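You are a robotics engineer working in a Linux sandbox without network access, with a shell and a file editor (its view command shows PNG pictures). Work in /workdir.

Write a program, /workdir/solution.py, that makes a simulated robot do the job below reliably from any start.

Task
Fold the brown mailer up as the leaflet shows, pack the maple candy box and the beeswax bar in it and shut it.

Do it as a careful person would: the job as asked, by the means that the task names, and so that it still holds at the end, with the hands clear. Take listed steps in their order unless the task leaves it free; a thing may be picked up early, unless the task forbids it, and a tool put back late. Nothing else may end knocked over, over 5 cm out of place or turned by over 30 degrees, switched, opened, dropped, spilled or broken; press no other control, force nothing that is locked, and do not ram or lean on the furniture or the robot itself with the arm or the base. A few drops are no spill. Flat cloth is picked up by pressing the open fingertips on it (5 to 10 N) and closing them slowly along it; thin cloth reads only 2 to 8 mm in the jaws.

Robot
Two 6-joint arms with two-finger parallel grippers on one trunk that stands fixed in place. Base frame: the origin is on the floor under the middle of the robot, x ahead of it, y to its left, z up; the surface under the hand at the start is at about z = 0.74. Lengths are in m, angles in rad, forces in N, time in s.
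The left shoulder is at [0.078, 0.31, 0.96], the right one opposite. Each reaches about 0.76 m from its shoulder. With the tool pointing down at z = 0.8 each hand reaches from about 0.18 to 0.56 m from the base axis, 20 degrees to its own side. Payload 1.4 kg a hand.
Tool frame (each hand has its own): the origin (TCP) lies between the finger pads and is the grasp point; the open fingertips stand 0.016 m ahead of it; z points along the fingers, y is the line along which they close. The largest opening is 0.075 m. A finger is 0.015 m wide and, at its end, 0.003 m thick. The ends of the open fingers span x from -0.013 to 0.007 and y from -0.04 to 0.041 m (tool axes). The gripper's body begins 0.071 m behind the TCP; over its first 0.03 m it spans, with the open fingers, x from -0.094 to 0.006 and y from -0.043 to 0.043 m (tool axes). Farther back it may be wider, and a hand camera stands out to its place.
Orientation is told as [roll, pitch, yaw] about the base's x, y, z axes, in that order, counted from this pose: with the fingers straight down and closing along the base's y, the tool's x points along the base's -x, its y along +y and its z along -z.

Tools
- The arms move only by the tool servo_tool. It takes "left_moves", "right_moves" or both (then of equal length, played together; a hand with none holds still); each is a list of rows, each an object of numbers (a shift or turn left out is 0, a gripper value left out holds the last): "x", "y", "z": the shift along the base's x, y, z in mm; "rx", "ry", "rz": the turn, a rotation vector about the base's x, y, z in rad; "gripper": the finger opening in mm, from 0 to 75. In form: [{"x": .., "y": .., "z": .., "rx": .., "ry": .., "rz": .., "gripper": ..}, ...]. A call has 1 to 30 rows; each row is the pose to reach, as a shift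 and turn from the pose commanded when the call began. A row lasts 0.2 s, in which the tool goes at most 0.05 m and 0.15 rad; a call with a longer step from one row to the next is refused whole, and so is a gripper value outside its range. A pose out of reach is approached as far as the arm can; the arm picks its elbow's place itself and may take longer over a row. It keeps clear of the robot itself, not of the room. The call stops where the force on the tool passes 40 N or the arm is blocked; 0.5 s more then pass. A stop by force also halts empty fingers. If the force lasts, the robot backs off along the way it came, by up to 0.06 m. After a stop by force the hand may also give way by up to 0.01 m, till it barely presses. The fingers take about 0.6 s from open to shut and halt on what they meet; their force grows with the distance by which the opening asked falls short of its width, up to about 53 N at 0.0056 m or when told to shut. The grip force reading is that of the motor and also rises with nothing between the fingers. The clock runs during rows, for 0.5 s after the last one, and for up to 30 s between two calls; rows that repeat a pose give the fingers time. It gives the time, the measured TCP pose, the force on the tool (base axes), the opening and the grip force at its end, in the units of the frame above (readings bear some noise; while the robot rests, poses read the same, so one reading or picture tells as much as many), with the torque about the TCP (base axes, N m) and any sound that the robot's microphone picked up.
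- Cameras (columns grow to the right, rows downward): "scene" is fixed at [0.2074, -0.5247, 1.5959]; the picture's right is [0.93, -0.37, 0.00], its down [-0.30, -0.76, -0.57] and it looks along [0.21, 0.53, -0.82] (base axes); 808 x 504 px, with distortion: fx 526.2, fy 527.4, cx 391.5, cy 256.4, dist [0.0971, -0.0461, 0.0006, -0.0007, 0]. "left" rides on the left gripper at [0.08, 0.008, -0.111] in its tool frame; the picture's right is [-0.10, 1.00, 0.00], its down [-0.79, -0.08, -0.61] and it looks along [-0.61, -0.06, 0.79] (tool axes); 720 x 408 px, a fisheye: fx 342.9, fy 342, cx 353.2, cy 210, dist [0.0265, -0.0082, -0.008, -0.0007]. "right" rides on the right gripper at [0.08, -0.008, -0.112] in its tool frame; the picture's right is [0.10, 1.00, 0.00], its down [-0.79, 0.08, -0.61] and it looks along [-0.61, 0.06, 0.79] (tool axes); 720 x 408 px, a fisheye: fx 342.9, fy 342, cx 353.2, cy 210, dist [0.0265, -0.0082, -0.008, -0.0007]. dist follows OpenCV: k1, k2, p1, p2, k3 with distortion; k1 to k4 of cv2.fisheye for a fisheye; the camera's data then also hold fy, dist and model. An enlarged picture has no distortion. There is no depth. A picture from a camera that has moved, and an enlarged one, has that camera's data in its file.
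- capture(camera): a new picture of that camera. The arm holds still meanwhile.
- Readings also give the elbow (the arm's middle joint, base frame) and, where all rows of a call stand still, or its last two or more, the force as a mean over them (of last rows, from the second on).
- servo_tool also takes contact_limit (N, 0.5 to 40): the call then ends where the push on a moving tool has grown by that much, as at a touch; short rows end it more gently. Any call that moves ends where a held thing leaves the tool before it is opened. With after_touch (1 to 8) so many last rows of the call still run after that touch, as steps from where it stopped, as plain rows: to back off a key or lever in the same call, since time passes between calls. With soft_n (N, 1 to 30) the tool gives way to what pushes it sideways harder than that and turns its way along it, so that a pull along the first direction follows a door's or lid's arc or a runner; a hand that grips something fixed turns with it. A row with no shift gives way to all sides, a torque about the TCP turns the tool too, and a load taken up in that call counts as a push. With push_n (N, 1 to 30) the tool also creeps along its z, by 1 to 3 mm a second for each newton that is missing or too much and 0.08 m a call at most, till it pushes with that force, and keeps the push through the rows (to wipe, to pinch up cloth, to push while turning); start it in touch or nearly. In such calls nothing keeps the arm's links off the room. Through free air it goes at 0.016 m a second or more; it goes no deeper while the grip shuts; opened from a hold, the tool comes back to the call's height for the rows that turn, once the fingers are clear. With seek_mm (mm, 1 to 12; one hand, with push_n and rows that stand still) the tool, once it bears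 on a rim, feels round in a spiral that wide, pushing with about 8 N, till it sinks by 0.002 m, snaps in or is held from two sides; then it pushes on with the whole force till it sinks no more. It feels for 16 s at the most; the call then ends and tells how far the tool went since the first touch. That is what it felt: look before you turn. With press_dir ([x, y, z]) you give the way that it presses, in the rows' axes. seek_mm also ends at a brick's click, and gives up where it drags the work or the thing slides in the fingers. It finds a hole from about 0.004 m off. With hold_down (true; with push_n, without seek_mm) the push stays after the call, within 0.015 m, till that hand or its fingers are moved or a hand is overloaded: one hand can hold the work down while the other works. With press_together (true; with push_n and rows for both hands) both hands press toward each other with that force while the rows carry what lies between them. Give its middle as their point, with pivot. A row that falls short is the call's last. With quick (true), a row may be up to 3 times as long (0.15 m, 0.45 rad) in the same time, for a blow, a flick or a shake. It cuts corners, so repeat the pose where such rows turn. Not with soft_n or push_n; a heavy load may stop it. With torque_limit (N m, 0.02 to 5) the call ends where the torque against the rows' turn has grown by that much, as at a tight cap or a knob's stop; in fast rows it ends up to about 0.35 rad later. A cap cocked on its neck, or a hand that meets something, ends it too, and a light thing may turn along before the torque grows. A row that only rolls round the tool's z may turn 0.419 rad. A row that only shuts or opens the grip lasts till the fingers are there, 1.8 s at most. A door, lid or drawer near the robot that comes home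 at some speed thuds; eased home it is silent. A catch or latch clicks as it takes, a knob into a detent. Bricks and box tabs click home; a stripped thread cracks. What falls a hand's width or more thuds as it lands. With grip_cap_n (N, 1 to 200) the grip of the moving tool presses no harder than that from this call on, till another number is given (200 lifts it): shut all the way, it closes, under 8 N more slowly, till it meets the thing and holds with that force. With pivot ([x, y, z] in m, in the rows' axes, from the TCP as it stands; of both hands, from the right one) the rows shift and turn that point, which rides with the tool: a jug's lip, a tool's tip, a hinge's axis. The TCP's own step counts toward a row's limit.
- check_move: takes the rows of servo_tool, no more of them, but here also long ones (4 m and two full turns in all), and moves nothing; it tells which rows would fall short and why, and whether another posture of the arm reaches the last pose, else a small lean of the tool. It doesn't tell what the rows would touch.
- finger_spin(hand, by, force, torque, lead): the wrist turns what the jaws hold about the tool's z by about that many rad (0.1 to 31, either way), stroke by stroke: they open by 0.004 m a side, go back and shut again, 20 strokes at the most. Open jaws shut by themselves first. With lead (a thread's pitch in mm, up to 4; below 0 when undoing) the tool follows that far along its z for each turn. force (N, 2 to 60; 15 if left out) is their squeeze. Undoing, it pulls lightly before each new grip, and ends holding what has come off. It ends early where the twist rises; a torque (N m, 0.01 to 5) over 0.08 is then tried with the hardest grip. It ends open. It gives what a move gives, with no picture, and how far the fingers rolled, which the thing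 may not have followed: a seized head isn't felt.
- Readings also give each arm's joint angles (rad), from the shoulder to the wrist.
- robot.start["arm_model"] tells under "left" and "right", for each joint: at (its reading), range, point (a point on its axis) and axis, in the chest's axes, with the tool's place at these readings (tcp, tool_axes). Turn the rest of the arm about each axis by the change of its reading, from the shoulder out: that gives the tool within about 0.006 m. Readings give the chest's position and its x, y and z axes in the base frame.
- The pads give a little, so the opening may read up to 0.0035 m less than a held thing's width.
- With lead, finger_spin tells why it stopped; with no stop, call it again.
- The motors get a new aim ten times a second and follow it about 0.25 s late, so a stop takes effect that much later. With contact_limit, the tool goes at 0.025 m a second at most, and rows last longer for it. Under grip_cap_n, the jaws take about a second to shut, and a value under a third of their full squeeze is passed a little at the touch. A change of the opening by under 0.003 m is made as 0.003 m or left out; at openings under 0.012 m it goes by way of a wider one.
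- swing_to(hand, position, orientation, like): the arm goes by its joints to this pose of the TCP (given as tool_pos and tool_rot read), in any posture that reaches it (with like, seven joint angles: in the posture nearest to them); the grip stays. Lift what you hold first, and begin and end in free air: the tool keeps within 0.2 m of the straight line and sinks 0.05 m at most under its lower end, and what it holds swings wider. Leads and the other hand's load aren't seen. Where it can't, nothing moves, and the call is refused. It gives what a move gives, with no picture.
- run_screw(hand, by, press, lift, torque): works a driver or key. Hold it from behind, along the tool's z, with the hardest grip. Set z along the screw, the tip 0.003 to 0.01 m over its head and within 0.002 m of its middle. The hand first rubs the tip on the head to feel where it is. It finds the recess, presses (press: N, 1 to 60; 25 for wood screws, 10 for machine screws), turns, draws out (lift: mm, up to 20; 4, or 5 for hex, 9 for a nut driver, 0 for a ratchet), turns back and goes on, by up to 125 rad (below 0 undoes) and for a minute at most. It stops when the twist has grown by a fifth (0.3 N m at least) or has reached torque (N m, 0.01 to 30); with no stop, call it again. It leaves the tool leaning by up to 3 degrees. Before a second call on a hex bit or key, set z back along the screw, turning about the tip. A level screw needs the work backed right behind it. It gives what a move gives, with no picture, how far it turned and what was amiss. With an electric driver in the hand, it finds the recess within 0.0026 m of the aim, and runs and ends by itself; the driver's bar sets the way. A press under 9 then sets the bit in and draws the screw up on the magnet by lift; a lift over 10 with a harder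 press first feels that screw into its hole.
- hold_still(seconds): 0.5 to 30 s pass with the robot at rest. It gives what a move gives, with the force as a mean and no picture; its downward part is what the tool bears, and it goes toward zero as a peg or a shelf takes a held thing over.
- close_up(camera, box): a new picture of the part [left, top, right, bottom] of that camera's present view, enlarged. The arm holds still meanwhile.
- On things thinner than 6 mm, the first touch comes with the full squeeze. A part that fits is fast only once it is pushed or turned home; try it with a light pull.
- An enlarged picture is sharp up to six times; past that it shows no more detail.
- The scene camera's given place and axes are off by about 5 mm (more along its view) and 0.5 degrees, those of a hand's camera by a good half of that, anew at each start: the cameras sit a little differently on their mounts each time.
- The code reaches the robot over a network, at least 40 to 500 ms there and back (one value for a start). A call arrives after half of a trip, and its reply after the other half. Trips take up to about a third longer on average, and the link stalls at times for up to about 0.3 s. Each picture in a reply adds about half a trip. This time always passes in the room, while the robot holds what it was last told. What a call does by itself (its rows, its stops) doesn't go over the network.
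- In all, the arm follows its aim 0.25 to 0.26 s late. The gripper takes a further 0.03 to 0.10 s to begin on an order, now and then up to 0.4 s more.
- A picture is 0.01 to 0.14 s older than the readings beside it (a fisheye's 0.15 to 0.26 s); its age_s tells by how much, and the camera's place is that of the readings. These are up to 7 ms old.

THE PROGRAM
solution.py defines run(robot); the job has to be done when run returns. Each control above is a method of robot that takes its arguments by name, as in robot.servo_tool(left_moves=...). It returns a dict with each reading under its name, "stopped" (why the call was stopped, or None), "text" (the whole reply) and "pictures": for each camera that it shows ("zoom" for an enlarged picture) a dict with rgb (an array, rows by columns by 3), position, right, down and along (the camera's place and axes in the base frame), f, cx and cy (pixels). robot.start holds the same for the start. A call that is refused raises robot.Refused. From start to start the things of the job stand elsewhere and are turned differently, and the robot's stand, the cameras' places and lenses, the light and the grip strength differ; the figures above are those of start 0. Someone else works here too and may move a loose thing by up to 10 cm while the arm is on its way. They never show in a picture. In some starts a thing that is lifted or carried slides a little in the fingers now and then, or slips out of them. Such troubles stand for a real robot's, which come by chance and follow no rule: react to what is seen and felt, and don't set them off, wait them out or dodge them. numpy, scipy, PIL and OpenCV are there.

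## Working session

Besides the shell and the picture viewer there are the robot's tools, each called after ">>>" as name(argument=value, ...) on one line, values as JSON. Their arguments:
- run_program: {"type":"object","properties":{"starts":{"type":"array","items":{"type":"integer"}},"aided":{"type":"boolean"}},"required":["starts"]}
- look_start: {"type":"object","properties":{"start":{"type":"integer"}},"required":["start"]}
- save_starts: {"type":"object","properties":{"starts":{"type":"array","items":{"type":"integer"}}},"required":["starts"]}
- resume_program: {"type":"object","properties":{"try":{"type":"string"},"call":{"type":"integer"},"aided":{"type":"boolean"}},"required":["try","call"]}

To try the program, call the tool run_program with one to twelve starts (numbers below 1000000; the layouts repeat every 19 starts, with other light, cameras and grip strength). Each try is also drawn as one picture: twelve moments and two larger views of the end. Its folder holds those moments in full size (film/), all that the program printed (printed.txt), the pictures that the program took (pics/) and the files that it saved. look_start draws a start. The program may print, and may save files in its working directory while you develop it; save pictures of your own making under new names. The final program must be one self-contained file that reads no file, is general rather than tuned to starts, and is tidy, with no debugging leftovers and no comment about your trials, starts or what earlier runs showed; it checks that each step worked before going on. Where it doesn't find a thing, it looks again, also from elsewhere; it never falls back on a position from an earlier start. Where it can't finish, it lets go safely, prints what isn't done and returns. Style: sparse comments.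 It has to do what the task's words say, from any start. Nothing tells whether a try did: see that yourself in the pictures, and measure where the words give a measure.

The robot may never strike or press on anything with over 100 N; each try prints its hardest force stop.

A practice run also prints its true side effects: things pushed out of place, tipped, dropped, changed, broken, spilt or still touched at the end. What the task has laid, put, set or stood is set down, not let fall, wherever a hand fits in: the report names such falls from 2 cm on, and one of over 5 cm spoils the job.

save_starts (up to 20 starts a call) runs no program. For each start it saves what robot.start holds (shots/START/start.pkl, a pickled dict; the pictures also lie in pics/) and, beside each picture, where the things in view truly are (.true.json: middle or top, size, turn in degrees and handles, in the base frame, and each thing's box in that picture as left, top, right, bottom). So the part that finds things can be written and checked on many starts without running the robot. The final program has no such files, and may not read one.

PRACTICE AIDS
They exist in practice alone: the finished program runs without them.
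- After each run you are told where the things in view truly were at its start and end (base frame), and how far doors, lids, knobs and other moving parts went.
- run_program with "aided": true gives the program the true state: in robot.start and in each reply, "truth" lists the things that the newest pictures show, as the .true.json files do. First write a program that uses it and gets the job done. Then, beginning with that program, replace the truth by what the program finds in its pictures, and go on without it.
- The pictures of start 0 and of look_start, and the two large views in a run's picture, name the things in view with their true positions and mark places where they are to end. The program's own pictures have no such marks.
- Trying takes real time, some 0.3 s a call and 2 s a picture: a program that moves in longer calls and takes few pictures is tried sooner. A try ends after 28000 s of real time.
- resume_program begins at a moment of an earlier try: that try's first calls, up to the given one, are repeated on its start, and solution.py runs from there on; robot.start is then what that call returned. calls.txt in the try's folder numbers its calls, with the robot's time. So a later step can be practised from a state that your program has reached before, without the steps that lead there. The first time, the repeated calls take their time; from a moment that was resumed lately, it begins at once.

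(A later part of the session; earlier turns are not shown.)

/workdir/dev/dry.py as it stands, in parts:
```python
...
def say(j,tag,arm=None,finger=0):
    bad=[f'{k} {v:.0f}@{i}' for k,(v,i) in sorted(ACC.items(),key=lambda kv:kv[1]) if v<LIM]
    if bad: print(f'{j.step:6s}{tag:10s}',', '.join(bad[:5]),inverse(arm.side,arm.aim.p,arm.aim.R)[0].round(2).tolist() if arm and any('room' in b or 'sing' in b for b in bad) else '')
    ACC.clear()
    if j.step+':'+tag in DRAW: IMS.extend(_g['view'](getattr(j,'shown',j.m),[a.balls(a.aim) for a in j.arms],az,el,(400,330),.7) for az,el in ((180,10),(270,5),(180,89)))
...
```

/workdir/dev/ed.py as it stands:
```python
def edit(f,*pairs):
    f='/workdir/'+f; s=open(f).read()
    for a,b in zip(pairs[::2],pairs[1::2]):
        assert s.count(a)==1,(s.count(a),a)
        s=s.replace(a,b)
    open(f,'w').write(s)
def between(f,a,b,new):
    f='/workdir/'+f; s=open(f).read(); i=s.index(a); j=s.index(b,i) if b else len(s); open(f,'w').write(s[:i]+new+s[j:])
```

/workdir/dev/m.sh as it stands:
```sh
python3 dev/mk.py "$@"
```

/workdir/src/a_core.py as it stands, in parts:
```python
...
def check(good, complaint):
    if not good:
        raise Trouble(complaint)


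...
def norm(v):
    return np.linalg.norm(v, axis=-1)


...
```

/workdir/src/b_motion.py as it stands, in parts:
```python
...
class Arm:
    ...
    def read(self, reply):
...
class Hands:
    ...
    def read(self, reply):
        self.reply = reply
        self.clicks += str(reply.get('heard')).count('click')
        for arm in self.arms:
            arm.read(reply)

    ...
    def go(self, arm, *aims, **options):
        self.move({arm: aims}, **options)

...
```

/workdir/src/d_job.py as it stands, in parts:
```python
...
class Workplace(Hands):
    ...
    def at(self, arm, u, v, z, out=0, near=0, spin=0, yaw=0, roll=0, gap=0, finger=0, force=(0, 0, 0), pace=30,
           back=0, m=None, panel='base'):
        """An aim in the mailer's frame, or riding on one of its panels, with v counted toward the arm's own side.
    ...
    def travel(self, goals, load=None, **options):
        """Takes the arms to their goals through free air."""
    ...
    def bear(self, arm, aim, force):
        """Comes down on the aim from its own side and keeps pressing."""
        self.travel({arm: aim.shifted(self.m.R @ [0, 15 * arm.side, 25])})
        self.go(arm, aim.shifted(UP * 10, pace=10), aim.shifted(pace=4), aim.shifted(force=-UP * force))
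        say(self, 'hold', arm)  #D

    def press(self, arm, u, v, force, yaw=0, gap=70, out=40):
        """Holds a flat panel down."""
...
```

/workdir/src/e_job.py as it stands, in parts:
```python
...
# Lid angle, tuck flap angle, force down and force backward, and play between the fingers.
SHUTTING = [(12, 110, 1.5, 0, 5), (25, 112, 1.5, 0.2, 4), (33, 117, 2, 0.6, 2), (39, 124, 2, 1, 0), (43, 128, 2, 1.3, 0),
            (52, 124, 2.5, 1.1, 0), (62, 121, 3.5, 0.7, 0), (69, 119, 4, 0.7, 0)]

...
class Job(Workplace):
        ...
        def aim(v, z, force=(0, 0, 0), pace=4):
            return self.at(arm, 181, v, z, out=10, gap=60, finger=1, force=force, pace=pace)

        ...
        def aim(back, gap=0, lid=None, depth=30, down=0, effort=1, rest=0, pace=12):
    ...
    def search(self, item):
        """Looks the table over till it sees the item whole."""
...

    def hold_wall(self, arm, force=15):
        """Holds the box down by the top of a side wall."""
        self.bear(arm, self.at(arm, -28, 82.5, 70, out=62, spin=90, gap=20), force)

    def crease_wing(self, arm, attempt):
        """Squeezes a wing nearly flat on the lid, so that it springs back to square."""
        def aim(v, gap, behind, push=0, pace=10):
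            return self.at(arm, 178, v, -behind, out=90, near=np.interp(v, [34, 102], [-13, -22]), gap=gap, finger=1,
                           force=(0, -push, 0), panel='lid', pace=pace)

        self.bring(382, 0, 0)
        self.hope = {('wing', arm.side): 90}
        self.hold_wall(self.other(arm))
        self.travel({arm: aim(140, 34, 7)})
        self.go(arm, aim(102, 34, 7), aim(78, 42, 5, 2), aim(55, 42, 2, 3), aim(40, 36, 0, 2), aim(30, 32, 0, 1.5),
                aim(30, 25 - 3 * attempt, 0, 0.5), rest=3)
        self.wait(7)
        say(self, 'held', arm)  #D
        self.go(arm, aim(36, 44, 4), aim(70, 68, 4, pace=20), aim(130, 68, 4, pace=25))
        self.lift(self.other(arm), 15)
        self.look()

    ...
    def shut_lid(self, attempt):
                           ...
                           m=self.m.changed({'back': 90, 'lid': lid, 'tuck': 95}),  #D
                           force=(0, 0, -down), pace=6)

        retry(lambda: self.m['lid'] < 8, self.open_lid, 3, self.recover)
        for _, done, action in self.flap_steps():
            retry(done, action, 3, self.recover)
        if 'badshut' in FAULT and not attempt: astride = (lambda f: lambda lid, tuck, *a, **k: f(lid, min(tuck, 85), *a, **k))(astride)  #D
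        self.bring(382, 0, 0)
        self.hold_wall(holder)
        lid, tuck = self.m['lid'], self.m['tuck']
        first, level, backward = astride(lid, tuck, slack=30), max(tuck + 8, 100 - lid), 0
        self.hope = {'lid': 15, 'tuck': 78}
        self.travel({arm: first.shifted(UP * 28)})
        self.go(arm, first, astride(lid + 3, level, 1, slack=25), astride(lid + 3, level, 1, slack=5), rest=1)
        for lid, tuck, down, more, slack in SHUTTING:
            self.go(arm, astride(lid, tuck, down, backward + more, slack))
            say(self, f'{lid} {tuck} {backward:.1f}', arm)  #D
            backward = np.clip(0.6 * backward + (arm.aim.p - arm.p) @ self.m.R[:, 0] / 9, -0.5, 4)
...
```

```bash
cd /workdir && for d in runs/101_* runs/098_*; do echo "$d $(grep -E '= wing[LR]' $d/printed.txt | grep -oE '[LR]w=[0-9]+' | tr '\n' ' ') $(sed -n '/= tuck/,$p' $d/printed.txt | grep -E ' hold ' | head -1 | grep -oE ' e\[[^]]*\]')"; sed -n '/= tuck/,$p' $d/printed.txt | grep -E 's [0-9]+ 1[0-9][0-9]' | head -8 | python3 -c "
import sys,re
o=[]
for l in sys.stdin:
    e=[round(float(x)) for x in re.search(r' e\[(.*?)\]',l)[1].split()]; a=re.search(r'lid=(-?\d+)',l); t=re.search(r'tuck=(\d+)',l)
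    o.append(f'{a[1] if a else \"-\"}/{t[1] if t else \"-\"}({e[0]},{e[2]})')
print('     ',' '.join(o))"; done
```

```text
runs/101_start40 Lw=90 Rw=94   e[ 1.7 -1.8  1.7]
      19/104(-8,2) 27/111(-1,4) 30/117(-1,4) 35/126(1,4) 37/130(2,5) 43/128(4,7) 55/127(2,7) 73/120(-4,-2)
runs/101_start42 Lw=89 Rw=92   e[-0.1 -0.7 -0.1]
      2/114(6,5) 14/-(4,8) 30/117(-2,1) 36/126(-1,3) 38/131(1,4) 42/-(4,6) 57/126(1,4) 72/119(-3,-4)
runs/101_start48 Lw=94 Rw=92   e[2.3 0.6 0.2]
      4/110(4,8) 22/113(-1,3) 30/118(-2,2) 36/125(-2,3) -/131(2,4) 42/130(5,7) 54/127(2,5) 73/121(-3,-4)
runs/101_start49 Lw=90 Rw=92   e[ 1.5 -0.3 -1.2]
      4/112(5,6) 19/110(0,6) 31/118(-2,0) 36/126(-1,2) -/131(2,4) 43/129(4,6) 55/126(2,5) 72/122(-1,-3)
runs/101_start50 Lw=91 Rw=93   e[ 0.4 -0.8  1.7]
      6/108(3,7) 22/111(0,4) 29/115(-2,4) 36/123(-2,3) -/130(3,6) 41/128(5,7) 57/124(0,4) 73/116(-3,-5)
runs/101_start51 Lw=97 Rw=45 Rw=90   e[-1.3 -0.8  0.7]
      4/113(5,6) 20/110(0,5) 31/118(-2,1) 37/125(-1,3) 38/130(1,4) 42/-(5,6) 55/127(3,6) 73/132(1,-2)
runs/101_start52 Lw=89 Rw=96   e[ 0.8 -1.6  0.6]
      4/114(5,4) 18/110(0,6) 28/117(0,5) -/129(6,8) -/134(8,9) -/-(16,13) 12/108(-4,0) 21/112(0,2)
runs/101_start53 Lw=89 Rw=90   e[ 0.2  0.6 -0.6]
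      2/113(6,6) 20/111(-1,4) 31/117(-2,2) 36/126(-1,2) -/133(4,5) 41/131(6,7) 58/126(1,3) 72/122(-3,-3)
runs/101_start54 Lw=93 Rw=94   e[ 1.9  0.3 -0.2]
      5/111(5,6) 19/109(1,7) 31/114(-4,2) 36/125(-2,3) 33/134(5,6) 40/131(6,8) 55/125(1,5) 74/119(-3,-5)
runs/101_start55 Lw=88 Rw=95   e[-0.6 -3.8  0.8]
      4/112(5,5) 18/-(2,6) 28/118(0,5) -/130(6,7) 31/134(8,8) 38/132(8,9) 55/128(3,5) 73/121(-2,-4)
runs/098_start38 Lw=91 Rw=89   e[2.  0.3 0.1]
      42/124(-5,1) 73/116(-5,-2)
runs/098_start39 Lw=87 Rw=91   e[-0.7 -3.5 -0.7]
      26/136(10,9) -/141(33,34) 43/126(-5,1) 72/117(-5,-2)
runs/098_start40  
      
runs/098_start41 Lw=92 Rw=91   e[ 1.7 -1.2  0.8]
      38/131(0,3) 73/117(-4,-4)
runs/098_start42 Lw=90 Rw=92   e[ 0.6  0.7 -1.4]
      42/125(-6,2) 73/116(-6,-4)
runs/098_start43 Lw=92 Rw=90   e[3.5 0.  1.6]
      40/129(-2,2) 74/116(-6,-4)
runs/098_start44 Lw=89 Rw=90   e[ 2.6 -0.1  0.6]
      41/127(-3,2) 73/119(-3,-3)
runs/098_start45 Lw=91 Rw=92   e[ 1.8  0.8 -0.7]
      42/126(-3,3) 74/113(-6,-3)
runs/098_start46 Lw=90 Rw=92   e[ 5.2 -0.7  2.2]
      42/128(-3,1) 72/120(-3,-4)
runs/098_start47 Lw=90 Rw=92   e[ 1.7 -0.3  1.2]
      44/124(-5,2) 74/112(-8,-3)
```

```bash
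cd /workdir && cat > /tmp/e1.py <<'E'
exec(open('dev/ed.py').read())
edit('src/e_job.py',
"""SHUTTING = [(12, 110, 1.5, 0, 5), (25, 112, 1.5, 0.2, 4), (33, 117, 2, 0.6, 2), (39, 124, 2, 1, 0), (43, 128, 2, 1.3, 0),
            (52, 124, 2.5, 1.1, 0), (62, 121, 3.5, 0.7, 0), (69, 119, 4, 0.7, 0)]""",
"""SHUTTING = [(12, 110, 1.5, 0, 5), (25, 112, 1.5, 0.2, 4), (33, 117, 2, 0.5, 2), (39, 124, 2, 0.8, 0),
            (43, 128, 2, 0.9, 0), (52, 124, 2.5, 0.8, 0), (62, 121, 3.5, 0.7, 0), (69, 119, 4, 0.7, 0)]""",
'''    def hold_wall(self, arm, force=15):
        """Holds the box down by the top of a side wall."""
        self.bear(arm, self.at(arm, -28, 82.5, 70, out=62, spin=90, gap=20), force)''',
'''    def hold_wall(self, arm, force=15, v=80):
        """Holds the box down by the top of a side wall."""
        self.bear(arm, self.at(arm, -28, v, 70, out=62, spin=90, gap=20), force)''',
"""        self.hold_wall(holder)
        lid, tuck =""","""        self.hold_wall(holder, v=82.5)
        lid, tuck =""",
"""        self.travel({arm: aim(140, 34, 7)})
        self.go(arm, aim(102, 34, 7), aim(78, 42, 5, 2), aim(55, 42, 2, 3), aim(40, 36, 0, 2), aim(30, 32, 0, 1.5),
                aim(30, 25 - 3 * attempt, 0, 0.5), rest=3)""",
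"""        self.travel({arm: aim(140, 40, 12)})
        self.go(arm, aim(102, 40, 12), aim(72, 48, 11, 2), aim(55, 44, 3, 3), aim(40, 36, 0, 2), aim(30, 32, 0, 1.5),
                aim(30, 23 - 1.5 * attempt, 0, 0.8), rest=3)""",
"""        self.go(arm, aim(36, 44, 4), aim(70, 68, 4, pace=20), aim(130, 68, 4, pace=25))""",
"""        self.go(arm, *[aim(v, gap, 3) for v, gap in ((33, 36), (38, 46), (44, 54), (50, 60), (54, 66), (58, 74))], rest=2)
        say(self, 'opened', arm)  #D
        self.go(arm, aim(66, 74, 6), aim(130, 74, 6, pace=20))""")
edit('src/d_job.py',"""        say(self, 'hold', arm)  #D
""","""        say(self, 'hold', arm)  #D
        check(norm(arm.p - aim.p) < 20, 'the holding hand slid off')
""")
E
python3 /tmp/e1.py; grep -hE " hold " runs/10[01]_*/printed.txt runs/098_*/printed.txt | python3 -c "
import sys,re,numpy as np
E=[(np.linalg.norm([float(x) for x in re.search(r' e\[(.*?)\]',l)[1].split()]),l[:90]) for l in sys.stdin]
E.sort(); print(len(E)); [print(round(a),b) for a,b in E[-8:]]"; TRIES=4 dev/m.sh; S=11 LIM=-4 python3 dev/dry.py | tail -25 | cut -c1-160
```

```text
257
9 317   768s hold       l [-71.3  24.4   6.8] e[ 6.7 -5.6  1.8] F[ 0.7  1.3 19.2] g20 | 389,
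9 210   503s hold       l [-72.2  23.8   7.8] e[ 5.8 -6.2  2.8] F[-0.2  0.3 16.5] g20 | 391,
9  84   150s hold       l [172.5  23.3   2. ] e[-5.5 -6.7 -3. ] F[-0.6 -0.6 25. ] g69 | 324,
9 119   243s hold       l [-71.6  29.1   7.4] e[ 8.4 -2.9  2.4] F[-1.  -0.4 16.9] g20 | 399,
10 134   297s hold       l [-73.4  25.5   7.7] e[ 6.6 -6.5  2.7] F[ 0.7  0.8 16.4] g20 | 379,
10  97   187s hold       l [-33.2  33.3   2.5] e[-8.2 -4.7 -2.5] F[ 1.   0.1 28.9] g55 | 324,
11 148   329s hold       l [12.5 55.8 -1.8] e[-7.5 -4.2 -6.8] F[ 0.9 -0.5 26.8] g10 | 398,12,
73 332   811s hold       l [-60.1 115.9  13.9] e[-32.1  33.4 -56.1] F[-0.4 -0.4  0.8] g20 | 3
back  hold       r:far -8@2 
back  pinch      r:far -14@2, r:Rw -5@2 
front moved      r:body/Rw -21@5, r:Rw -10@4, r:Rbe -5@3 
earsR moved      r:front -5@3 
earsR held front r:Rfe -5@1 
earsL held front l:Lfe -5@1 
rollL set        r:front -5@1 
rollL squeezed   l:Lbe -7@8 
rollL palm       l:body/Lfe -4@0 
rollL palm       l:body/Lfe -4@0 
rollL hold       r:front -5@0 
rollR set        l:front -5@0 
rollR squeezed   r:Rbe -7@8 
rollR palm       r:body/Rfe -4@0 
rollR palm       r:body/Rfe -4@0 
rollR hold       l:front -4@0, r:body/Rfe -4@0 
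wingL held       l:body/Lw -13@5, l:Lw -8@5 
wingL opened     l:body/Lw -12@0, l:Lw -7@0 
wingR held       r:body/Rw -13@5, r:Rw -6@1 
wingR opened     r:body/Rw -12@0 
tuck  held       r:body/lid -19@12, r:body/tuck -17@11, r:lid -14@12, r:tuck -12@11, r:body/Rw -6@12 
tuck  end        r:body/tuck -19@0, r:tuck -14@0, r:lid -13@0, r:body/lid -10@0 
shut  end        r:tuck -5@0 
```

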